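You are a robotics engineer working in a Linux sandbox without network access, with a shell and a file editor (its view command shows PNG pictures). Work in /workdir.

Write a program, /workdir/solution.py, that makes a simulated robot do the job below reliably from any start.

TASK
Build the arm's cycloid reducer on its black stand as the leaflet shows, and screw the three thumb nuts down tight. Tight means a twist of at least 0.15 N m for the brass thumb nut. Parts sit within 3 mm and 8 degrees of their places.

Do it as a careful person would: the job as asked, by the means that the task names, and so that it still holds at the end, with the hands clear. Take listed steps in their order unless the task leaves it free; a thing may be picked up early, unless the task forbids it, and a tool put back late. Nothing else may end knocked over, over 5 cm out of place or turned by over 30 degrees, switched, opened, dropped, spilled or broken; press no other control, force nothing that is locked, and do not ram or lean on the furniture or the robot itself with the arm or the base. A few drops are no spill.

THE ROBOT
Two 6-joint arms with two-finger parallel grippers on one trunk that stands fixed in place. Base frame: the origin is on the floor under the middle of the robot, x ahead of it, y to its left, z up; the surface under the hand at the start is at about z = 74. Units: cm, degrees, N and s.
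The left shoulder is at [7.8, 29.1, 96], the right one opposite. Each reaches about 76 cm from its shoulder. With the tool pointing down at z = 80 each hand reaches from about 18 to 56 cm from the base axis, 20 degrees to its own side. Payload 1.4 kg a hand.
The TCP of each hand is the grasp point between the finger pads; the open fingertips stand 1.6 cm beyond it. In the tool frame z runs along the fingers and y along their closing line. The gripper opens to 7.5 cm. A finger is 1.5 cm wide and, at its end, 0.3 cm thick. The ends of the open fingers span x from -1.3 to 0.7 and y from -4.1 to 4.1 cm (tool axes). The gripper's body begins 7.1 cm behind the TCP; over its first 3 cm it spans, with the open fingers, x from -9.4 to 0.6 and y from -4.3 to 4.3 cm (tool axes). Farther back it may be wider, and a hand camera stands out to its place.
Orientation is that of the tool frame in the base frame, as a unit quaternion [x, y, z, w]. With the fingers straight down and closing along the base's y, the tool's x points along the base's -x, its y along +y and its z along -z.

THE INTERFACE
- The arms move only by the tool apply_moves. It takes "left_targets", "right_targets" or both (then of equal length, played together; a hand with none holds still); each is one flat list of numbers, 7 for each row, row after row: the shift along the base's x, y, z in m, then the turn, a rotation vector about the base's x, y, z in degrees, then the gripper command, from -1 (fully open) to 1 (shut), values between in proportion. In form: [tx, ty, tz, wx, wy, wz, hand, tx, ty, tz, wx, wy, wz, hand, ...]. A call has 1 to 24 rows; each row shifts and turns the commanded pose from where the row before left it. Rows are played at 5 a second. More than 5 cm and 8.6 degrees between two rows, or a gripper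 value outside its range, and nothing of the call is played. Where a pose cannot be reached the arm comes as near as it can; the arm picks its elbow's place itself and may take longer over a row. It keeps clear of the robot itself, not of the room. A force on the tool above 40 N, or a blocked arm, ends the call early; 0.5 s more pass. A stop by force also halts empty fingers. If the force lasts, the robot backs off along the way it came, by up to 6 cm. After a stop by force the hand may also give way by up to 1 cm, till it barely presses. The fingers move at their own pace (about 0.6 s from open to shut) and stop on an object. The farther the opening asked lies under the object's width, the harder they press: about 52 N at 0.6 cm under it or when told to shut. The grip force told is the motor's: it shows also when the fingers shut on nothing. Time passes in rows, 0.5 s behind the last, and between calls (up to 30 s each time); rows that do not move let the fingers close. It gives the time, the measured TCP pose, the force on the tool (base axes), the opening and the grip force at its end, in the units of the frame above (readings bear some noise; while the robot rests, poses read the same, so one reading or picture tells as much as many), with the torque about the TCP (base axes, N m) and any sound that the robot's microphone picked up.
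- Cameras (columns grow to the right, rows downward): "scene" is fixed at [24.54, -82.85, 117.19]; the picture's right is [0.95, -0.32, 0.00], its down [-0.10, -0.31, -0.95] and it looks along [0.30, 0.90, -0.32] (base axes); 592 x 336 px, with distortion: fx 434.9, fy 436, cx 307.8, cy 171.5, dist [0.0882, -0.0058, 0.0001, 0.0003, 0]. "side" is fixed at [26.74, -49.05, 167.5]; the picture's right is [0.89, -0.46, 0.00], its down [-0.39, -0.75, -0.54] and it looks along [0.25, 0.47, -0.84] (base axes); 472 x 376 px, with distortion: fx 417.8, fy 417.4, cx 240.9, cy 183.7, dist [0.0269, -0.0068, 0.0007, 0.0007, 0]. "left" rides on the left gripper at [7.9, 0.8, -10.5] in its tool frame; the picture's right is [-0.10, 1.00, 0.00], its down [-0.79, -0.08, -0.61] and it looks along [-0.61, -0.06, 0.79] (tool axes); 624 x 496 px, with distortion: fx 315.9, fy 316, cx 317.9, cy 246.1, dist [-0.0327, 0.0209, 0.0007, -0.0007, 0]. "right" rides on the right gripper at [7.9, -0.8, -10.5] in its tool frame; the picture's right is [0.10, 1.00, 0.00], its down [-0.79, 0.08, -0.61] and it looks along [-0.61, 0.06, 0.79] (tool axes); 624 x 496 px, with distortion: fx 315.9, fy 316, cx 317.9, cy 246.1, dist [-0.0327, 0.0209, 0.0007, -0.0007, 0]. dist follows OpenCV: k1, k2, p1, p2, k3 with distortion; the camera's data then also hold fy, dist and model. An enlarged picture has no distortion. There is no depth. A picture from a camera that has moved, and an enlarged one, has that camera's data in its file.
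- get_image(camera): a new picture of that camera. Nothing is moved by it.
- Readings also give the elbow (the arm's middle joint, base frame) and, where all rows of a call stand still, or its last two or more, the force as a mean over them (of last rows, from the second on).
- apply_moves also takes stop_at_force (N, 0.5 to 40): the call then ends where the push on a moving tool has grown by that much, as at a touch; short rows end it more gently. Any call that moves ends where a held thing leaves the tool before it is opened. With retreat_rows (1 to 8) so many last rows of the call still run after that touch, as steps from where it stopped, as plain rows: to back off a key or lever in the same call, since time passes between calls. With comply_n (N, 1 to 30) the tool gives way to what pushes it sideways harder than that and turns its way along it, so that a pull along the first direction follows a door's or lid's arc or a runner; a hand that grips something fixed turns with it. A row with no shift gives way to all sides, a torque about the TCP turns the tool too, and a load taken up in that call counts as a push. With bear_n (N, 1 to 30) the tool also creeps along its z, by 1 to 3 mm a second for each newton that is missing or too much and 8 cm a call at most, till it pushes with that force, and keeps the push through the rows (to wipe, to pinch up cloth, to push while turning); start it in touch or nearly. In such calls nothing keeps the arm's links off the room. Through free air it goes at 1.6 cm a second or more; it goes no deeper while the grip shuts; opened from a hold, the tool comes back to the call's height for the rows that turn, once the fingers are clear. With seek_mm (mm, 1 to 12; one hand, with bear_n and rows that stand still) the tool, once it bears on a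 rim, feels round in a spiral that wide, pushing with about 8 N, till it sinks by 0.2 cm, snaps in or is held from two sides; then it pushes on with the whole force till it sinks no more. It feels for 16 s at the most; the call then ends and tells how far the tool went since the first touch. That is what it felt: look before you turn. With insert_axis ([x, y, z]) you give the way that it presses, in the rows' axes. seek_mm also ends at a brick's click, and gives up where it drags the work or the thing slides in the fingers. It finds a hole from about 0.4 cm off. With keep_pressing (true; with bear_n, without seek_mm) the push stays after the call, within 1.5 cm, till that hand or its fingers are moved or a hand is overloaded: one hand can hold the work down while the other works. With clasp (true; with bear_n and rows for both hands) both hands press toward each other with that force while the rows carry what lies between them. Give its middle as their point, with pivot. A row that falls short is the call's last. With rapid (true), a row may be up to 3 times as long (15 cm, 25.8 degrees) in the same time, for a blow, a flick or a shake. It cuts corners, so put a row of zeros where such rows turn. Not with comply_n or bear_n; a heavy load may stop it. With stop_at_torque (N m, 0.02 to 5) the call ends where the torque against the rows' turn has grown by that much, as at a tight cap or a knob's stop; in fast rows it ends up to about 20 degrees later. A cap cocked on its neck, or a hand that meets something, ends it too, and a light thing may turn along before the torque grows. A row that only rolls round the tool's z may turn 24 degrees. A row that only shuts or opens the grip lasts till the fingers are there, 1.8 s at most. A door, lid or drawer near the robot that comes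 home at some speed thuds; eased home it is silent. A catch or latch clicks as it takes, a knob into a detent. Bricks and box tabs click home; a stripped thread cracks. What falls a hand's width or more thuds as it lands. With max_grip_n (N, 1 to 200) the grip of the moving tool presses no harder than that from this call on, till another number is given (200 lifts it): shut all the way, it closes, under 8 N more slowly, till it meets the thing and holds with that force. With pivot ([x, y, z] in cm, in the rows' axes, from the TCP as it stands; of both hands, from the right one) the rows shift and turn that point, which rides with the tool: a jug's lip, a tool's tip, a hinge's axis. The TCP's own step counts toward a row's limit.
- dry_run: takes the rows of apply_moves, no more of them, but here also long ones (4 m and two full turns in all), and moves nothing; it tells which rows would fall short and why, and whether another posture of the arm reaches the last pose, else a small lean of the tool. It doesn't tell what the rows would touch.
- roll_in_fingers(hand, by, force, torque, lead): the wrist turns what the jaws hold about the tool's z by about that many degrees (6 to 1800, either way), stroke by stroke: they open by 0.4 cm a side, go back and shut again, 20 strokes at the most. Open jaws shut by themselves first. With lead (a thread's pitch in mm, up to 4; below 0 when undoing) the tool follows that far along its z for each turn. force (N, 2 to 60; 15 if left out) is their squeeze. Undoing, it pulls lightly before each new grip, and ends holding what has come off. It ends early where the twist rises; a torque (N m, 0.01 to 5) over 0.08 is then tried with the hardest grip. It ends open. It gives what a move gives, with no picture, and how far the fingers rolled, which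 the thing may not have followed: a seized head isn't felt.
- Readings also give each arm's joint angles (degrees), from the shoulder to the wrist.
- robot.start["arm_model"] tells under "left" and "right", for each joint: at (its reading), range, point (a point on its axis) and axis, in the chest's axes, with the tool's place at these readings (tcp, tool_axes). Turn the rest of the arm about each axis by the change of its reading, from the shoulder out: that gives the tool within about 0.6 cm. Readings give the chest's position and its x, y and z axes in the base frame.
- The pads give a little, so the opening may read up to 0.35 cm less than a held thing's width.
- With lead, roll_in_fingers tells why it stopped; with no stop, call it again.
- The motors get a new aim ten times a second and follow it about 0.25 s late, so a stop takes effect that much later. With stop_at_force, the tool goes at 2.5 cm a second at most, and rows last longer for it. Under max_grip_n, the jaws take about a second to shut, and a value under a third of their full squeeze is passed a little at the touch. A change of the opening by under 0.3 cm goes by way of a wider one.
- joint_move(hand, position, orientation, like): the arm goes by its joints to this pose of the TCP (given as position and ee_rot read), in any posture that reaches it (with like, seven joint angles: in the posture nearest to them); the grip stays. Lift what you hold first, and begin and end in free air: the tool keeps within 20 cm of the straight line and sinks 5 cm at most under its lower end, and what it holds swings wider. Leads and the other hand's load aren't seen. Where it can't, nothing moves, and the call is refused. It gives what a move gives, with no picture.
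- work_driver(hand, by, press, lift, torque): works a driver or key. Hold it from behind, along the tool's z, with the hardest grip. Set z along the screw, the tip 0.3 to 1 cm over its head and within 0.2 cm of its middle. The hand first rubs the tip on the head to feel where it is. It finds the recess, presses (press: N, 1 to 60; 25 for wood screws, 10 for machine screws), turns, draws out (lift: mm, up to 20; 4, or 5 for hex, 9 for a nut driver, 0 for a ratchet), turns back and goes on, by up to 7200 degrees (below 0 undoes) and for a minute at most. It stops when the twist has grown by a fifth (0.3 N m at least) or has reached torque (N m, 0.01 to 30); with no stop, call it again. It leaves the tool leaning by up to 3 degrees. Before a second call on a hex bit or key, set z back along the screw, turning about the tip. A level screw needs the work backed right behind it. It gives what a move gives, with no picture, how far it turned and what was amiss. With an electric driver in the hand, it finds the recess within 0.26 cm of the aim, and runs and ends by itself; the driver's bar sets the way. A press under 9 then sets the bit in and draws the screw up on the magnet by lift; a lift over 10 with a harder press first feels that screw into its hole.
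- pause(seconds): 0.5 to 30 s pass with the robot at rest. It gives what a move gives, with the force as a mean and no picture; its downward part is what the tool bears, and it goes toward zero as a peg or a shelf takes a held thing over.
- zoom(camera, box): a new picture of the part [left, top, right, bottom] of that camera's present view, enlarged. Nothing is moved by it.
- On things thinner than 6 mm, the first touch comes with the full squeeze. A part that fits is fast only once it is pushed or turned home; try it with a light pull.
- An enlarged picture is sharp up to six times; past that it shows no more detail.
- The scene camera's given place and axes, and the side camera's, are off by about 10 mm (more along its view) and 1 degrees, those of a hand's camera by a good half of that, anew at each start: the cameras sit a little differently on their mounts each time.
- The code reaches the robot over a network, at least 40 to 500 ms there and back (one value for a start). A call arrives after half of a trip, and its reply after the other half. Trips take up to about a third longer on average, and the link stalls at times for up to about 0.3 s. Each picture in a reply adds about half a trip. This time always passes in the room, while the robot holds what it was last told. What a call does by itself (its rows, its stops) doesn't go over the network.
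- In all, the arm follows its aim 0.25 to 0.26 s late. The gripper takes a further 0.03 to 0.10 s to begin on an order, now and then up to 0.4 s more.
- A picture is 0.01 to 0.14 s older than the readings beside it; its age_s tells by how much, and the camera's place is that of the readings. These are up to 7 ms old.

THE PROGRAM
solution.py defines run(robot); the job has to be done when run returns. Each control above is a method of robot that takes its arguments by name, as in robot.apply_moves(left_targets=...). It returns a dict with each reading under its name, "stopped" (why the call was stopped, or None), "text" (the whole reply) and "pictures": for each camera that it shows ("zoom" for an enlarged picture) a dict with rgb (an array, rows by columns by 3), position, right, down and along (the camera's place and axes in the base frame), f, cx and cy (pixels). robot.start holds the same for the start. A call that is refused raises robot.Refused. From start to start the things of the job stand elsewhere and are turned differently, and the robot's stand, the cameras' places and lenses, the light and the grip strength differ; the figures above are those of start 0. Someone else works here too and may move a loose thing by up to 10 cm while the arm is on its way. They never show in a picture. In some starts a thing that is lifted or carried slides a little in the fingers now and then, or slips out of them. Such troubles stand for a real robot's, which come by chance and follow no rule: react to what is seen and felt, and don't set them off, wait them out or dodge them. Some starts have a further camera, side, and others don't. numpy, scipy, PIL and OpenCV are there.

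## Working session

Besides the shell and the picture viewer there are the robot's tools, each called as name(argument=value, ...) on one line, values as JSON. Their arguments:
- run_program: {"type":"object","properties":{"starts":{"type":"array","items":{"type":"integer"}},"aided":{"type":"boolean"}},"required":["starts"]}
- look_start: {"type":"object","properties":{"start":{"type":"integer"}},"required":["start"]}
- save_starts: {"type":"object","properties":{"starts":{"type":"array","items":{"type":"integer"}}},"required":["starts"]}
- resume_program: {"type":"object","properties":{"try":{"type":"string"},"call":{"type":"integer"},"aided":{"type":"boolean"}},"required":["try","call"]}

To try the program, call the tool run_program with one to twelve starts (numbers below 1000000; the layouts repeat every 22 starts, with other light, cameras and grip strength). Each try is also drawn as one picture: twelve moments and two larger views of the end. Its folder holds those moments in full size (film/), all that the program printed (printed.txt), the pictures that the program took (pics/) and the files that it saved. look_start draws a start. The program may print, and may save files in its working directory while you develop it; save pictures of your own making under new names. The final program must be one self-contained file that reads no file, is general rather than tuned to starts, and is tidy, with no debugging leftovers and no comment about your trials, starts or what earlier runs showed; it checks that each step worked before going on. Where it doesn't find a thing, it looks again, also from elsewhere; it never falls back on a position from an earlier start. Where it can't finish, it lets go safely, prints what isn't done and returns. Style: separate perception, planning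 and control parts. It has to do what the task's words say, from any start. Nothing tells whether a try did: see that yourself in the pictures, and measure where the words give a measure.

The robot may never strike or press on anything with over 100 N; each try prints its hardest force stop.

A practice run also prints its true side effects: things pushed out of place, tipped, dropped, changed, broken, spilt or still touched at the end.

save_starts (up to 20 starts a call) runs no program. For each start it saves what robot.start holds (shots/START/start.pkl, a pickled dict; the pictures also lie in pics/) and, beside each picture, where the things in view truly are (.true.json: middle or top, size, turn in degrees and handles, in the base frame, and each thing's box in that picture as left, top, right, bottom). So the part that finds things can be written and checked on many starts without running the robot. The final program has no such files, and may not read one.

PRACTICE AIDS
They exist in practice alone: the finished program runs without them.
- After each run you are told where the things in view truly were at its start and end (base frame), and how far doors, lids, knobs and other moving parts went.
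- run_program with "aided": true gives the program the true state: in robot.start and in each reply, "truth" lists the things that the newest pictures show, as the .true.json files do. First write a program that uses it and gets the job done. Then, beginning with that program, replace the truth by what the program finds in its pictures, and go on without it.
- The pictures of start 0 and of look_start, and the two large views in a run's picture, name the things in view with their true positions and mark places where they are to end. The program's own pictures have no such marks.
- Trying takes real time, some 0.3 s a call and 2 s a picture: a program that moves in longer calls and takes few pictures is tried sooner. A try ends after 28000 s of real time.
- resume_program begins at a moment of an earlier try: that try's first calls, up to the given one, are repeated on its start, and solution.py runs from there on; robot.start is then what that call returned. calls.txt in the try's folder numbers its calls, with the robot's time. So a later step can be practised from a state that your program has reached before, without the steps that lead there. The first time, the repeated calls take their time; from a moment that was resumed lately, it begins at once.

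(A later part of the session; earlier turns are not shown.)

```bash
cd /workdir && ls && wc -l src/*.py && cat src/00_head.py src/10_geom.py src/20_body.py src/25_things.py
```

```text
__pycache__
a.txt
b.txt
build.sh
c.txt
chk.py
devlib.py
devrun.py
e1.py
e2.py
e3.py
ed.py
fake.py
greys.pkl
hooks.py
l1.txt
l2.txt
lay.py
lib.py
mp.py
nv.sh
o1.txt
o2.txt
parts_data.py
pics
runs
rv.py
shots
sol_hard.py
sol_whole.py
solution.py
src
src_017
src_020
stand_fits.pkl
start0
t1.py
t10.py
t11.py
t12.py
t13.py
t14.py
t15.py
t16.py
t17.py
t18.py
t19.py
t2.py
t20.py
t21.py
t22.py
t23.py
t24.py
t25.py
t26.py
t27.py
t28.py
t29.py
t3.py
t30.py
t31.py
t32.py
t33.py
t34.py
t35.py
t36.py
t37.py
t38.py
t39.py
t4.py
t40.py
t41.py
t42.py
t43.py
t44.py
t45.py
t46.py
t47.py
t48.py
t49.py
t5.py
t50.py
t51.py
t52.py
t53.py
t54.py
t55.py
t6.py
t7.py
t8.py
t9.py
tones.pkl
tune.py
util.py
v
    20 src/00_head.py
   160 src/10_geom.py
    97 src/20_body.py
   175 src/25_things.py
   196 src/30_vision.py
    71 src/34_calibration.py
   356 src/36_detect.py
   384 src/40_plan.py
   214 src/50_arm.py
   252 src/55_scout.py
   304 src/60_job.py
  2229 total
"""Assembles the cycloid reducer on its stand and tightens the three thumb nuts.

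The file has five parts: geometry, models of the things, perception, planning and control;
the job itself comes last. Lengths are in cm, angles in radians, poses are 4 x 4 matrices.
"""
import itertools

import cv2
import numpy as np
from scipy.optimize import least_squares
from scipy.spatial import ConvexHull
from scipy.spatial.transform import Rotation

cv2.setNumThreads(1)


class Setback(Exception):
    """A step did not work; another attempt may."""


# ======================================================================================
# Geometry
# ======================================================================================

DEG = np.pi / 180
EX, EY, EZ = np.eye(3)
HANDS = ("left", "right")


def turn(vector):
    """Rotation matrix of a rotation vector."""
    return cv2.Rodrigues(np.asarray(vector, float))[0]


def turn_vector(matrix):
    return Rotation.from_matrix(matrix[:3, :3]).as_rotvec()


def pose(rotation=None, place=(0, 0, 0)):
    result = np.eye(4)
    if rotation is not None:
        result[:3, :3] = rotation
    result[:3, 3] = place
    return result


def upright(place, yaw=0.0):
    return pose(turn(EZ * yaw), place)


def inverse(frame):
    return pose(frame[:3, :3].T, -frame[:3, :3].T @ frame[:3, 3])


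def carry(frame, points):
    """Points given in a frame, expressed in that frame's parent."""
    return np.asarray(points, float) @ frame[:3, :3].T + frame[:3, 3]


def shifted(frame, shift):
    return pose(frame[:3, :3], frame[:3, 3] + shift)


def nudged(frame, step):
    """The frame after a shift (step[:3]) and a turn (step[3:]) in its own axes."""
    return frame @ pose(turn(step[3:]), step[:3])


def difference(frame, other):
    """The step that nudges the frame onto the other."""
    relative = inverse(frame) @ other
    return np.r_[relative[:3, 3], turn_vector(relative)]


def between(first, last, share):
    return nudged(first, difference(first, last) * share)


def length(vectors):
    return np.linalg.norm(vectors, axis=-1)


def unit(vectors):
    return vectors / np.maximum(length(vectors), 1e-9)[..., None]


def heading(vector):
    return np.arctan2(vector[1], vector[0])


def toward(angle):
    return np.stack([np.cos(angle), np.sin(angle), np.zeros_like(angle)], -1)


def wrap(angle, period=2 * np.pi):
    return (angle + period / 2) % period - period / 2


def lean(frame):
    """Angle between the frame's z axis and its parent's."""
    return np.arccos(np.clip(frame[2, 2], -1, 1))


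def hand_axes(yaw, tilt, roll=0.0):
    """Tool orientation with the fingers tilted from straight down toward the heading yaw."""
    return turn(EZ * yaw) @ turn(-EY * tilt) @ np.diag([-1.0, 1.0, -1.0]) @ turn(EZ * roll)


class Kinematics:
    """One arm. Its joints are: base turn, shoulder, elbow, wrist pitch, wrist yaw and roll."""

    AXES = np.array([EZ, EY, EY, EY, EZ, EX])
    LINKS = np.array([[2, 0, 0], [0, 0, 26.4], [24.5, 0, 6], [7.4, 0, 0], [0, 0, 0], [16.63, 0, -4.4]])
    TOOL = np.array([[0.0, 0, 1], [0, 1, 0], [-1, 0, 0]])

    def __init__(self, hand):
        self.side = 1 if hand == "left" else -1
        self.base = np.array([6.0, 30.0 * self.side, 96.0])
        self.limits = DEG * np.array([[-145, 145], [-88, 118], [-76, 85], [-88, 88], [-88, 88], [-118, 118]])
        along = unit(np.array([-0.609, -0.06 * self.side, 0.791]))
        right = unit(np.cross(along, EZ))
        self.mount = pose(np.c_[right, np.cross(along, right), along], [7.94, 0.78 * self.side, -10.46])

    def from_reading(self, angles):
        turn_, shoulder, _, elbow, pitch, yaw, roll = angles
        return DEG * np.array([-self.side * turn_, shoulder, elbow - 90, pitch,
                               self.side * (yaw - 90), -self.side * roll])

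    def chain(self, joints):
        """Each joint's place and axis, and the tool's pose."""
        rotation, place = np.eye(3), self.base
        places, axes = np.empty((6, 3)), np.empty((6, 3))
        for index in range(6):
            places[index], axes[index] = place, rotation @ self.AXES[index]
            rotation = rotation @ turn(self.AXES[index] * joints[index])
            place = place + rotation @ self.LINKS[index]
        return places, axes, pose(rotation @ self.TOOL, place)

    def forward(self, joints):
        return self.chain(joints)[2]

    def jacobian(self, joints, point):
        """How a point that rides with the tool, and the tool's orientation, move with each joint."""
        places, axes, _ = self.chain(joints)
        return np.r_[np.cross(axes, point - places).T, axes.T]

    def load(self, joints):
        """Roughly the torque in N m that the arm's weight puts on each joint."""
        places, axes, tool = self.chain(joints)
        centres = np.array([places[1:3].mean(0), places[2:4].mean(0), places[4], carry(tool, [-4.4, 0, -10])])
        weights = np.array([0.137, 0.098, 0.078, 0.078])[:, None] * (np.arange(6) < np.c_[[2, 3, 4, 6]])
        levers = centres[:, None] - places
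        return (weights * (levers[..., 0] * axes[:, 1] - levers[..., 1] * axes[:, 0])).sum(0)

    def solve(self, tool):
        """Joint angles for tool poses (one or an array of them); NaN where out of reach."""
        axes = tool[..., :3, :3] @ self.TOOL.T
        wrist = tool[..., :3, 3] - axes @ self.LINKS[5] - self.base
        base = np.arctan2(wrist[..., 1], wrist[..., 0])
        cos, sin = np.cos(base)[..., None], np.sin(base)[..., None]
        ahead = cos * axes[..., 0, :] + sin * axes[..., 1, :]
        across = cos * axes[..., 1, :] - sin * axes[..., 0, :]
        pitch = np.arctan2(-axes[..., 2, 0], ahead[..., 0])
        yaw = np.arcsin(np.clip(across[..., 0], -1, 1))
        roll = np.arctan2(-across[..., 2], across[..., 1])
        out = length(wrist[..., :2]) - self.LINKS[0, 0] - self.LINKS[3, 0] * np.cos(pitch)
        up = wrist[..., 2] + self.LINKS[3, 0] * np.sin(pitch)
        upper, lower, span = length(self.LINKS[1]), length(self.LINKS[2]), np.hypot(out, up)
        with np.errstate(invalid="ignore"):
            bend = np.arccos((span ** 2 - upper ** 2 - lower ** 2) / (2 * upper * lower))
        shoulder = np.arctan2(out, up) - np.arctan2(lower * np.sin(bend), upper + lower * np.cos(bend))
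        elbow = bend - np.arctan2(self.LINKS[2, 0], self.LINKS[2, 2])
        return np.stack([base, shoulder, elbow, pitch - shoulder - elbow, yaw, roll], -1)

    def room(self, joints):
        """The smallest angle that any joint has left to its limit; negative if there is none."""
        left = np.minimum(joints - self.limits[:, 0], self.limits[:, 1] - joints)
        return np.nan_to_num(left, nan=-1.0).min(-1)


# ======================================================================================
# Models of the things
# ======================================================================================

class Shape:
    """What a thing looks like (edges) and what room it takes (upright tubes, convex blocks)."""

    def __init__(self, step=0.1):
        self.step = step
        self.points, self.tangents, self.bright = np.zeros((3, 0, 3))
        self.walls = np.zeros((0, 4))
        self.tubes = np.zeros((0, 6))
        self.blocks = []

    def curve(self, points, tangents, bright=0.0):
        """Edge samples; bright points to the brighter side where that is known."""
        self.points = np.vstack([self.points, points])
        self.tangents = np.vstack([self.tangents, np.broadcast_to(tangents, points.shape)])
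        self.bright = np.vstack([self.bright, np.broadcast_to(bright, points.shape)])
        return self

    def ring(self, radius, height, at=(0, 0), outside=0, count=None):
        """A level circular edge; outside is 1 if it is brighter outside, -1 if inside."""
        count = count or max(12, int(2 * np.pi * radius / self.step))
        outward = toward((np.arange(count) + 0.5) * 2 * np.pi / count)
        return self.curve([at[0], at[1], height] + radius * outward, np.cross(EZ, outward), outside * outward)

    def line(self, start, end, bright=0.0, count=None):
        start, end = np.asarray(start, float), np.asarray(end, float)
        count = count or max(2, int(length(end - start) / self.step))
        shares = (np.arange(count)[:, None] + 0.5) / count
        return self.curve(start + shares * (end - start), unit(end - start), bright)

    def tube(self, inner, outer, low, high, at=(0, 0)):
        self.tubes = np.vstack([self.tubes, [at[0], at[1], inner, outer, low, high]])
        return self

    def wall(self, radius, low, high, at=(0, 0), count=None):
        """The two straight outlines of an upright cylinder."""
        count = count or max(2, int((high - low) / self.step))
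        heights = low + (np.arange(count) + 0.5) / count * (high - low)
        self.walls = np.vstack([self.walls] + [[at[0], at[1], z, side * radius] for z in heights for side in (1, -1)])
        return self

    def block(self, corners):
        self.blocks.append(np.unique(ConvexHull(corners).equations.round(6), axis=0))
        return self

    def add(self, other, frame=np.eye(4), edges=True):
        """Takes in another shape that stands upright at the given pose."""
        def moved(rows):
            return np.c_[rows[:, :2] @ frame[:2, :2].T + frame[:2, 3], rows[:, 2:]]

        if edges:
            self.curve(carry(frame, other.points), other.tangents @ frame[:3, :3].T, other.bright @ frame[:3, :3].T)
            self.walls = np.vstack([self.walls, moved(other.walls) + [0, 0, frame[2, 3], 0]])
        self.tubes = np.vstack([self.tubes, moved(other.tubes) + [0, 0, 0, 0, frame[2, 3], frame[2, 3]]])
        self.blocks += [planes @ inverse(frame) for planes in other.blocks]
        return self

    def edges(self, eye):
        """Points, tangents and bright sides of all edges for an eye given in the thing's frame."""
        if not len(self.walls):
            return self.points, self.tangents, self.bright
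        centres, radii = self.walls[:, :3], self.walls[:, 3]
        sight = eye[:2] - centres[:, :2]
        spread = np.sign(radii) * np.arccos(np.minimum(np.abs(radii) / length(sight), 1))
        outline = centres + np.abs(radii)[:, None] * toward(heading(sight.T) + spread)
        return (np.vstack([self.points, outline]), np.vstack([self.tangents, np.tile(EZ, (len(radii), 1))]),
                np.vstack([self.bright, np.zeros_like(outline)]))

    def hides(self, points, eye, margin):
        """Which of the points this thing, grown by the margin, hides from the eye."""
        rays = eye - points
        rays[np.abs(rays) < 1e-9] = 1e-9
        hidden = np.zeros(len(points), bool)
        if len(self.tubes):
            x, y, inner, outer, low, high = self.tubes.T[:, :, None]
            ends = np.stack([low - margin - points[:, 2], high + margin - points[:, 2]]) / rays[:, 2]
            enter, leave = np.maximum(ends.min(0), 0), np.minimum(ends.max(0), 1)
            dx, dy = points[:, 0] - x, points[:, 1] - y
            nearest = np.clip(-(dx * rays[:, 0] + dy * rays[:, 1]) / (rays[:, :2] ** 2).sum(1), enter, leave)
            radii = [np.hypot(dx + at * rays[:, 0], dy + at * rays[:, 1]) for at in (nearest, enter, leave)]
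            hidden = ((enter < leave) & (radii[0] < outer + margin)
                      & (np.maximum(radii[1], radii[2]) > inner - margin)).any(0)
        for planes in self.blocks:
            rate = rays @ planes[:, :3].T + 1e-12
            crossing = -(points @ planes[:, :3].T + planes[:, 3] - margin) / rate
            enter = np.where(rate < 0, crossing, 0).max(1).clip(0)
            hidden |= enter < np.where(rate > 0, crossing, 1).min(1)
        return hidden


def box_corners(low, high):
    return np.array(list(itertools.product(*zip(low, high))), float)


TABLE = 74.0
PLATE_HEIGHT = 6.2
TRAY_HEIGHT = 1.0
BEAM = np.array([[-8, -43.2, 80.3], [16.5, 43.2, 86.1]])  # the bar that carries the arms
TRUNK = np.array([[-20, -36, 86], [14, 36, 140]])
ECCENTRICITY = 0.2
PINS = 3.4 * toward(np.arange(8) * np.pi / 4)
STUDS = 6.2 * toward(np.arange(3) * 2 * np.pi / 3)
PIN_TOP, SHAFT_TOP, SPIGOT_TOP, STUD_TOP = 1.2, 0.98, 2.3, 4.0
THREAD_START, THREAD_END, PITCH = 3.3, 2.7, 0.1  # heights of a nut's underside, and its way per turn


def stand_shape():
    """Origin: the middle of the plate's top. The x axis points at the stud that faces an edge."""
    shape = Shape(0.15)
    for at in PINS:
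        shape.ring(0.3, 1.066, at, -1, 14).ring(0.183, 1.21, at, 0, 10).ring(0.3, 0, at, 1, 10)
        shape.wall(0.3, 0.1, 0.9, at, 3).tube(0, 0.3, 0, 1.066, at).tube(0, 0.183, 0, 1.21, at)
    for at in STUDS:
        shape.wall(0.3, 2.7, 3.7, at, 6).ring(0.2, 4.01, at, 0, 10).ring(0.3, 2.72, at, 0, 12)
        shape.tube(0, 0.3, 0, 3.89, at)
    shape.ring(0.255, 2.2, outside=-1, count=14).ring(0.155, SPIGOT_TOP, count=10)
    shape.tube(0, 0.255, 0, 2.2).tube(0, 0.155, 0, SPIGOT_TOP)
    for outward in toward(np.arange(4) * np.pi / 2):
        along = np.cross(EZ, outward)
        corner, middle = 6.6 * (outward + along), 7.786 * outward - 0.135 * EZ
        shape.ring(0.449, 0.016, corner, -1, 20).ring(0.197, 0.016, corner, 1, 12)
        shape.line(middle - 7 * along, middle + 7 * along, outward, 25)
    return shape.block(box_corners([-7.7, -7.7, -0.8], [7.7, 7.7, -0.1]))


def shaft_shape():
    """The motor's shaft; its flat faces -x."""
    arc = toward(np.linspace(-2.2, 2.2, 24))
    shape = Shape(0.03).curve(0.39 * arc + SHAFT_TOP * EZ, np.cross(EZ, arc), -arc)
    shape.line([-0.27, -0.28, SHAFT_TOP], [-0.27, 0.28, SHAFT_TOP], EX, 24)
    return shape.tube(0, 0.255, 0, 2.25)


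def sleeve(radius, bore, height, chamfer, countersink):
    shape = Shape(max(0.08, radius / 12))
    shape.tube(bore, radius, chamfer, height - max(chamfer, countersink))
    shape.tube(bore + countersink, radius - chamfer, 0, height).wall(radius, 0.15, height - 0.15, count=10)
    shape.ring(radius, height - chamfer).ring(radius - chamfer, height).ring(radius, chamfer)
    return shape.ring(bore + countersink, height).ring(bore, height - countersink)


def bearing_shape(radius, bore, height, seal):
    shape = sleeve(radius, bore, height, 0.082, 0.094)
    return shape.ring(seal[0], height + 0.006, outside=-1).ring(seal[1], height + 0.006, outside=1)


def cam_shapes():
    core = Shape(0.08).ring(0.85, 1).ring(0.85, 0).wall(0.85, 0.1, 0.9).tube(0, 0.85, 0, 0.9).tube(0.7, 0.85, 0, 1)
    hole, flat = (-ECCENTRICITY, 0), -ECCENTRICITY - 0.283
    marks = Shape(0.07).ring(0.48, 1, hole).ring(0.417, 0.937, hole)
    return core, marks.line([flat, -0.27, 0.96], [flat, 0.27, 0.96], count=14)


def disc_shape():
    angles = (np.arange(140) + 0.5) * 2 * np.pi / 140
    outward = unit(3.4 * toward(angles) + 8 * ECCENTRICITY * toward(8 * angles))
    outline = 3.4 * toward(angles) + ECCENTRICITY * toward(8 * angles) - 0.63 * outward
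    shape = Shape(0.14).curve(outline + EZ, np.cross(EZ, outward)).curve(outline, np.cross(EZ, outward))
    shape.ring(1.323, 0.95).ring(1.374, 1).tube(1.323, 2.56, 0, 0.93)
    for lobe in toward(np.arange(7) * 2 * np.pi / 7):
        shape.ring(0.437, 0.95, 2.004 * lobe).ring(0.489, 1, 2.004 * lobe).tube(0, 0.85, 0, 0.93, 2.11 * lobe)
    return shape


def flange_shapes():
    core = Shape(0.14).ring(2.4, 0.735).ring(2.4, 1.135).ring(1.252, 4.177).ring(1.129, 4.3)
    core.ring(0.394, 4.3, outside=1, count=40).wall(1.252, 2.6, 4.0)
    core.tube(0, 2.4, 0.735, 1.135).tube(0, 1.252, 1.1, 4.177).tube(0, 1.129, 1.1, 4.3)
    marks = Shape()
    for at in 2.0 * toward(np.arange(7) * 2 * np.pi / 7):
        marks.wall(0.2, 0.08, 0.65, at, 6).ring(0.2, 0.06, at).tube(0, 0.2, 0.06, 0.735, at)
    return core, marks


def cover_shapes():
    core = Shape(0.17).ring(2.6, 0.8).ring(2.6, 2.05).ring(1.37, 2.05).wall(2.6, 0.9, 2.0).tube(1.37, 2.6, 0.8, 2.05)
    marks, corners = Shape(0.2), []
    for stud, following in zip(STUDS, np.roll(STUDS, -1, 0)):
        arc, outward = toward(heading(stud) + np.linspace(-1, 1, 9) * np.pi / 3), 1.09 * unit(stud + following)
        for level in (0 * EZ, 0.8 * EZ):
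            marks.line(stud + outward + level, following + outward + level)
            marks.curve(stud + 1.09 * arc + level, np.cross(EZ, arc))
            corners.extend(stud + 1.09 * arc[::2] + level)
        marks.ring(0.47, 0.8, stud)
        for share in (0.2, 0.55, 0.8, 1):
            marks.tube(0, 4.15 - 3.1 * share, 0, 0.8, share * stud)
    return core, marks.block(corners)


def nut_shape():
    shape = Shape(0.1).ring(1.147, 1.4).ring(1.166, 0.35).wall(1.183, 0.47, 1.23).ring(0.79, 0)
    shape.ring(0.407, 1.4, count=30).ring(0.33, 1.285, count=30)
    return shape.tube(0.33, 1.166, 0.35, 1.285).tube(0.407, 1.147, 0.35, 1.4).tube(0.33, 0.79, 0, 0.35)


class Kind:
    """A sort of part. Its frame lies in the middle of its underside.

    shapes: the round core, and the marks that tell how it is turned. fold: the order of its symmetry,
    0 if it is round. grip: the width between the fingers and the height of their tips. face: the
    colour of its top, and the radii between which that colour lies.
    """

    def __init__(self, name, count, radius, height, shapes, fold, grip, face):
        self.name, self.count, self.radius, self.height, self.fold = name, count, radius, height, fold
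        self.width, self.grip_height = grip
        self.colour, *self.face = face
        core, marks = shapes if isinstance(shapes, tuple) else (shapes, None)
        self.core = core
        self.shape = Shape().add(core).add(marks or Shape())
        self.marks = marks and marks.add(core, edges=False)
        self.size = np.hypot(2 * radius, height)


CAM = Kind("eccentric cam", 1, 0.85, 1.0, cam_shapes(), 1, (1.7, 0.2), ("warm", 0.5, 0.85))
SMALL_BEARING = Kind("small red bearing", 1, 1.3, 1.0, bearing_shape(1.3, 0.867, 1.004, (1.027, 1.167)),
                     0, (2.6, 0.2), ("warm", 1.027, 1.167))
DISC = Kind("lobed disc", 1, 2.97, 1.0, disc_shape(), 7, (5.75, 0.2), ("warm", 1.33, 2.6))
ROLLER = Kind("bronze roller", 8, 0.6, 1.8, sleeve(0.6, 0.318, 1.805, 0.112, 0.07),
              0, (1.2, 0.85), ("warm", 0.33, 0.6))
FLANGE = Kind("output flange", 1, 2.4, 4.3, flange_shapes(), 7, (2.5, 2.2), ("white", 0.394, 1.2))
LARGE_BEARING = Kind("large black bearing", 1, 2.1, 1.1, bearing_shape(2.1, 1.271, 1.107, (1.576, 1.847)),
                     0, (4.2, 0.25), ("dark", 1.576, 1.847))
SPACER = Kind("white spacer", 3, 0.8, 1.9, sleeve(0.8, 0.327, 1.905, 0.054, 0.087),
              0, (1.6, 0.5), ("white", 0.33, 0.8))
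COVER = Kind("cover", 1, 7.3, 2.1, cover_shapes(), 3, (5.2, 1.0), ("blue", 1.37, 2.6))
NUT = Kind("brass thumb nut", 3, 1.2, 1.4, nut_shape(), 0, (2.4, 0.35), ("warm", 0.36, 1.16))
KINDS = (CAM, SMALL_BEARING, DISC, ROLLER, FLANGE, LARGE_BEARING, SPACER, COVER, NUT)
GEAR = (CAM, SMALL_BEARING, DISC)

FINGERTIP = np.array([[0.65, 0, 1.6], [-0.63, 0, 1.6]])
FINGER_SECTIONS = np.array([[1.6, -0.63, 0.3], [-1.15, -3.0, 0.78], [-5.0, -7.2, 2.36]])  # z, back x, thickness
LENS = 315.9, np.array([317.9, 246.1]), np.array([624, 496])


def finger_shape(gap):
    """Both fingers in the tool's frame."""
    shape = Shape()
    corners = np.array([[0.65, 0.011, 1.6], [-0.627, 0, 1.59], [-2.632, 0.029, -0.8], [-4.234, 0.176, -2.4],
                        [0.596, 0.18, 1.502], [0.547, 0.27, 1.6], [0.538, 0.759, -1.147], [0.524, 2.356, -5.0]])
    sections = [box_corners([back, 0, z], [0.68, thickness, z]) for z, back, thickness in FINGER_SECTIONS]
    for side in (1, -1):
        def placed(points):
            return (points + EY * gap / 2) * [1, side, 1]

        front, back, waist, root, tip, *outer = placed(corners)
        shape.line(front, back, -side * EY, 12).line(back, waist, -side * EY, 20).line(waist, root, -side * EY, 12)
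        shape.line(tip - 0.06 * EY, tip + 0.06 * EY, EZ, 6)
        shape.line(*outer[:2], side * EY, 24).line(*outer[1:], side * EY, 30)
        shape.block(placed(np.vstack(sections[:2]))).block(placed(np.vstack(sections[1:])))
    return shape.block(box_corners([-9.4, -5.5, -12], [0.6, 5.5, -5]))


def hand_points(gap, mount):
    """Points on the hand's skin in the tool's frame, and the berth that each of them needs."""
    points = []
    for z in (1.6, 1.2, 0.7, 0.1, -0.5, -1.15, -2.0, -3.0, -4.0, -5.0, -6.6):
        back, thickness = (np.interp(-z, -FINGER_SECTIONS[:, 0], FINGER_SECTIONS[:, k]) for k in (1, 2))
        across = np.linspace(back, 0.68, 3 if z > 1 else 5)
        section = [(x, thickness) for x in across] + [(back, 0), (0.68, 0)]
        points += [(x, side * (gap / 2 + y), z, 0.15 + 0.05 * (1.6 - z)) for x, y in section for side in (1, -1)]
    body = itertools.product((-9.4, -4.4, 0.6), np.linspace(-4.3, 4.3, 5), (-7, -8.8))
    wrist = [[-4.4, 0, z] + 3 * outward for z in (-12, -15.5, -19) for outward in toward(np.arange(6) * np.pi / 3)]
    camera = carry(mount, list(itertools.product((-1.2, 1.2), (-0.3, 1.2), (-2.7, -1.5, -0.3))))
    points += [(*point, 0.6) for point in (*body, *wrist, *camera)]
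    points += [(*point, 1.3) for point in np.linspace([7.5, mount[1, 3], -12.2], [-0.5, 0, -12.3], 9)]
    return np.array(points)[:, :3], np.array(points)[:, 3]
```

```bash
cd /workdir && cat src/30_vision.py src/34_calibration.py
```

```text
# ======================================================================================
# Perception
# ======================================================================================

BLOOM = 0.0055  # a part looks nearer than it is by this share of its distance


class View:
    """An undistorted picture with its camera's lens and pose."""

    def __init__(self, picture, camera):
        self.rgb = np.ascontiguousarray(picture["rgb"], np.uint8)
        self.focus = float(picture["f"])
        self.centre = np.array([picture["cx"], picture["cy"]], float)
        self.size = np.array(self.rgb.shape[1::-1])
        self.camera = camera
        self.smooth = cv2.GaussianBlur(self.rgb.astype(np.float32), (0, 0), 0.6)
        self._grain = {}

    @property
    def eye(self):
        return self.camera[:3, 3]

    def pixels(self, local):
        """Pixels of points given in the camera's frame."""
        return local[..., :2] / np.maximum(local[..., 2:], 1e-3) * self.focus + self.centre

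    def project(self, points):
        return self.pixels(carry(inverse(self.camera), points))

    def shows(self, pixels, border=3):
        return ((pixels >= border) & (pixels < self.size - 1 - border)).all(-1)

    def sees(self, points, others):
        """Which points are in the picture and not behind one of the other things (shape, pose)."""
        seen = self.shows(self.project(points))
        for shape, frame in others:
            seen[seen] = ~shape.hides(carry(inverse(frame), points[seen]), carry(inverse(frame), self.eye), 0.1)
        return seen

    def rays(self, pixels):
        flat = (np.asarray(pixels, float) - self.centre) / self.focus
        return np.concatenate([flat, np.ones_like(flat[..., :1])], -1) @ self.camera[:3, :3].T

    def on_level(self, pixels, height):
        rays = self.rays(pixels)
        return self.eye + rays * (height - self.eye[2]) / np.minimum(rays[..., 2:], -1e-3)

    def colours(self, pixels):
        grid = np.asarray(pixels, np.float32)
        rows = grid.reshape(len(grid), -1, 2)
        found = cv2.remap(self.smooth, rows, None, cv2.INTER_LINEAR, borderMode=cv2.BORDER_REPLICATE)
        return found.reshape(grid.shape[:-1] + (3,))

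    def grain(self, shrink):
        """The edge directions in a shrunk copy of the picture."""
        if shrink not in self._grain:
            width, height = self.size // shrink
            whole = self.smooth[:height * shrink, :width * shrink]
            self._grain[shrink] = edge_directions(cv2.resize(whole, (width, height), interpolation=cv2.INTER_AREA))
        return self._grain[shrink]


def edge_directions(colours):
    """Edge directions as double-angle vectors of length up to one."""
    gx, gy = cv2.Scharr(colours, -1, 1, 0) / 32, cv2.Scharr(colours, -1, 0, 1) / 32
    xx, yy, xy = (cv2.transform(a * b, np.ones((1, 3))) for a, b in ((gx, gx), (gy, gy), (gx, gy)))
    total = xx + yy + 7.0 ** 2
    return cv2.GaussianBlur(np.dstack([(xx - yy) / total, 2 * xy / total]), (0, 0), 0.6)


class Outline:
    """The edges of a shape at a pose that a view should show, given what stands in the way."""

    def __init__(self, view, shape, frame, others=(), border=3):
        points, tangents, bright = shape.edges(carry(inverse(frame), view.eye))
        self.relative = inverse(view.camera) @ frame
        pixels = view.pixels(carry(self.relative, points))
        index = np.nonzero(view.shows(pixels, border))[0]
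        index = index[~shape.hides(points[index], carry(inverse(frame), view.eye), -0.012)]
        for other, where in others:
            back = inverse(where)
            index = index[~other.hides(carry(back @ frame, points[index]), carry(back, view.eye), 0.04)]
        self.index, self.points, self.pixels = index, points[index], pixels[index]
        along = unit(view.pixels(carry(self.relative, self.points + 0.01 * tangents[index])) - self.pixels)
        self.normals = along[:, ::-1] * [1, -1]
        brighter = view.pixels(carry(self.relative, self.points + 0.01 * bright[index])) - self.pixels
        self.signs = np.sign((brighter * self.normals).sum(1).round(6))

    def crossings(self, view, reach, keep=5):
        """Offsets along each normal at which the picture has an edge, and a weight for each."""
        offsets = np.arange(-reach - 1.5, reach + 1.75, 0.5)
        grid = self.pixels[:, None] + offsets[:, None] * self.normals[:, None]
        along = (self.normals[:, ::-1] * [1, -1])[:, None]
        profile = sum(view.colours(grid + side * along) for side in (-1, 0, 1)) / 3
        slope = profile[:, 2:] - profile[:, :-2]
        slope = (slope[:, :-2] + 2 * slope[:, 1:-1] + slope[:, 2:]) / 4
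        strength = length(slope) * (slope.sum(2) * self.signs[:, None] >= 0)
        before, here, after = strength[:, :-2], strength[:, 1:-1], strength[:, 2:]
        peaks = np.where((here > before) & (here >= after) & (here > 2.5), here, 0)
        places = offsets[3:-3] + 0.25 * (after - before) / np.maximum(2 * here - before - after, 1e-6)
        best = np.argsort(-peaks, 1)[:, :keep]
        peaks, places = np.take_along_axis(peaks, best, 1), np.take_along_axis(places, best, 1)
        return np.where(peaks > 0, places, 0), peaks ** 2 / (peaks ** 2 + 9.0 ** 2)


class Fit:
    """A thing's pose as found in a picture. support is the share of its edges that were seen."""

    def __init__(self, frame, support=0.0, count=0, spread=None):
        self.frame, self.support, self.count = frame, support, count
        self.spread = np.eye(6) if spread is None else spread


def leeway(shift, tilt, yaw):
    """Covariance of a pose in its own axes, from standard deviations."""
    deviations = np.r_[np.broadcast_to(shift, 3), np.broadcast_to(tilt, 2), yaw]
    return np.diag(np.maximum(deviations, 1e-5) ** 2)


def search(view, shape, frames, radius, others=(), shrink=2, keep=1):
    """Slides the outline of each pose over the picture; gives the best (score, pose) pairs."""
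    reach = int(radius / shrink) + 1
    grain = cv2.copyMakeBorder(view.grain(shrink), *[reach + 1] * 4, cv2.BORDER_CONSTANT, value=0)
    found = []
    for frame in frames:
        outline = Outline(view, shape, frame, others)
        if len(outline.points) < 12:
            continue
        cells = np.round((outline.pixels + 0.5) / shrink - 0.5).astype(int)
        low, high = cells.min(0), cells.max(0) + 1
        template = np.zeros((high[1] - low[1], high[0] - low[0], 2), np.float32)
        x, y = outline.normals.T
        np.add.at(template, (cells[:, 1] - low[1], cells[:, 0] - low[0]), np.c_[x * x - y * y, 2 * x * y])
        window = grain[low[1] + 1:high[1] + 2 * reach + 1, low[0] + 1:high[0] + 2 * reach + 1]
        _, score, _, at = cv2.minMaxLoc(cv2.matchTemplate(window, template, cv2.TM_CCORR))
        depth = carry(outline.relative, outline.points.mean(0))[2]
        shift = view.camera[:3, :2] @ (np.array(at) - reach) * shrink * depth / view.focus
        found.append((score / len(cells), shifted(frame, shift)))
    return sorted(found, key=lambda pair: -pair[0])[:keep]


def refine(view, shape, frame, spread, others=(), expected=None, reaches=(6, 3)):
    """Fits a pose to the picture's edges. spread is its covariance about the expected pose."""
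    expected = frame if expected is None else expected
    prior = np.linalg.inv(spread)
    for reach in reaches:
        outline = Outline(view, shape, frame, others)
        if len(outline.points) < 12:
            return Fit(frame)
        offsets, strengths = outline.crossings(view, reach)
        rows = np.arange(len(offsets))
        for width in np.geomspace(reach / 2, max(reach / 6, 0.55), 5):
            relative = inverse(view.camera) @ frame
            local = carry(relative, outline.points)
            misses = offsets - ((view.pixels(local) - outline.pixels) * outline.normals).sum(1)[:, None]
            weights = strengths * np.exp(-0.5 * (misses / width) ** 2)
            chosen = weights.argmax(1)
            weight, miss = weights[rows, chosen], misses[rows, chosen]
            pull = np.c_[outline.normals, -(outline.normals * local[:, :2]).sum(1) / local[:, 2]]
            pull = (pull * view.focus / local[:, 2:]) @ relative[:3, :3]
            jacobian = np.c_[pull, np.cross(outline.points, pull)]
            information = jacobian.T @ (weight[:, None] * jacobian) + prior
            step = np.linalg.solve(information, jacobian.T @ (weight * miss) - prior @ difference(expected, frame))
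            frame = nudged(frame, step)
    support = (strengths * np.exp(-0.5 * (misses / 0.7) ** 2)).max(1).mean()
    return Fit(frame, support, len(rows), np.linalg.inv(information))


def at_depths(view, frame, offsets):
    """Copies of a pose moved along the line of sight."""
    sight = unit(frame[:3, 3] - view.eye)
    return [shifted(frame, sight * offset) for offset in offsets]


def locate(view, shape, frames, radius, spread, others=(), shrink=2, keep=2):
    """The best fit near any of the given poses; radius is how far off they may be, in pixels."""
    fits = [refine(view, shape, frame, spread, others, reaches=(3 * shrink, 3))
            for _, frame in search(view, shape, frames, radius, others, shrink, keep)]
    return max(fits, key=lambda fit: fit.support, default=Fit(frames[0]))


def best_turns(view, marks, frame, period, others=(), keep=2):
    """Copies of a pose turned about its axis so that the marks fall on edges, the best first."""
    step, scores = 2 * DEG, []
    frames = [frame @ upright((0, 0, 0), yaw) for yaw in np.arange(-period / 2, period / 2, step)]
    width = max(1.0, 0.5 * step * length(marks.points[:, :2]).max() * view.focus / length(frame[:3, 3] - view.eye))
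    for turned in frames:
        outline = Outline(view, marks, turned, others)
        offsets, strengths = outline.crossings(view, np.ceil(2 * width)) if len(outline.points) else np.zeros((2, 1, 1))
        scores.append((strengths * np.exp(-0.5 * (offsets / width) ** 2)).max(1).sum() / (len(offsets) + 3))
    scores = np.array(scores)
    peaks = (scores >= np.roll(scores, 1)) & (scores >= np.roll(scores, -1))
    return [frames[index] for index in np.argsort(-scores * peaks)[:keep]]


class ArmModel:
    """Where an arm's fingers and camera truly are at given motor angles.

    errors: an offset for each joint, its give under load, and a last small step of the tool.
    """

    SPREAD = np.r_[[3 * DEG] * 6, DEG * np.array([0, 0.1, 0.15, 0.8, 0.8, 0.8]), [0.15] * 3, [0.6 * DEG] * 3]
    STRAIGHTEST = -61 * DEG  # past this angle of the elbow the arm is unsteady

    def __init__(self, hand):
        self.kinematics = Kinematics(hand)
        self.mount = self.kinematics.mount
        self.errors = np.zeros(len(self.SPREAD))

    def tool(self, joints):
        bent = joints + self.errors[:6] + self.errors[6:12] * self.kinematics.load(joints)
        return nudged(self.kinematics.forward(bent), self.errors[12:])

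    def camera(self, joints):
        return self.tool(joints) @ self.mount

    def jacobian(self, joints, point):
        return self.kinematics.jacobian(joints + self.errors[:6], point)

    def rough_joints(self, tools):
        """Motor angles for one pose or an array of them, leaving out the give under load."""
        return self.kinematics.solve(tools @ inverse(nudged(np.eye(4), self.errors[12:]))) - self.errors[:6]

    def joints(self, tool):
        """Motor angles for a pose, drawn in by a little where the elbow would be all but straight."""
        tools = np.tile(tool, (20, 1, 1))
        tools[:, :2, 3] += np.outer(np.arange(20) * 0.05, unit((self.kinematics.base - tool[:3, 3])[:2]))
        options = self.rough_joints(tools)
        rough = options[np.argmax(options[:, 2] > self.STRAIGHTEST)]
        return rough - self.errors[6:12] * self.kinematics.load(np.nan_to_num(rough))

    def fit_mount(self, picture, gap):
        """Finds from the fingers in its picture how the camera sits on the hand."""
        view = View(picture, self.kinematics.mount)
        guesses = at_depths(view, np.eye(4), np.arange(-2.5, 2.6, 0.25))
        fit = locate(view, finger_shape(gap), guesses, 70, leeway(0.6, 0.01, 0.01), keep=3)
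        if fit.support > 0.6:
            self.mount = inverse(fit.frame) @ view.camera
        note("mount", fit.support, difference(self.kinematics.mount, self.mount))  #dev
        return fit.support > 0.6


def calibrate(sightings, stand):
    """Fits the arms' errors to sightings (model, motor angles, stand seen from the camera).

    Gives the stand's pose that goes with them.
    """
    models = list(dict.fromkeys(model for model, _, _ in sightings))

    def apply(values):
        for model, errors in zip(models, np.split(values[4:], len(models))):
            model.errors = errors * ArmModel.SPREAD
        place = np.r_[stand[:2, 3] + 5 * values[:2], TABLE + PLATE_HEIGHT + 0.02 * values[2]]
        return upright(place, heading(stand[:, 0]) + 0.3 * values[3])

    def misfit(values):
        frame = apply(values)
        misses = np.array([difference(frame, model.camera(joints) @ seen) for model, joints, seen in sightings])
        misses /= [0.1, 0.1, 0.06, 0.003, 0.003, 0.003]
        return np.r_[(misses / (1 + (misses / 4) ** 2) ** 0.25).ravel(), values]

    result = least_squares(misfit, np.zeros(4 + len(models) * len(ArmModel.SPREAD)), max_nfev=25, ftol=1e-3)
    note("calibration", len(sightings), result.fun[:6 * len(sightings)].reshape(-1, 6).std(0), [apply(result.x)[:3, 3]] + [m.errors / np.r_[[DEG] * 12, 1, 1, 1, [DEG] * 3] for m in models])  #dev
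    return apply(result.x)
```

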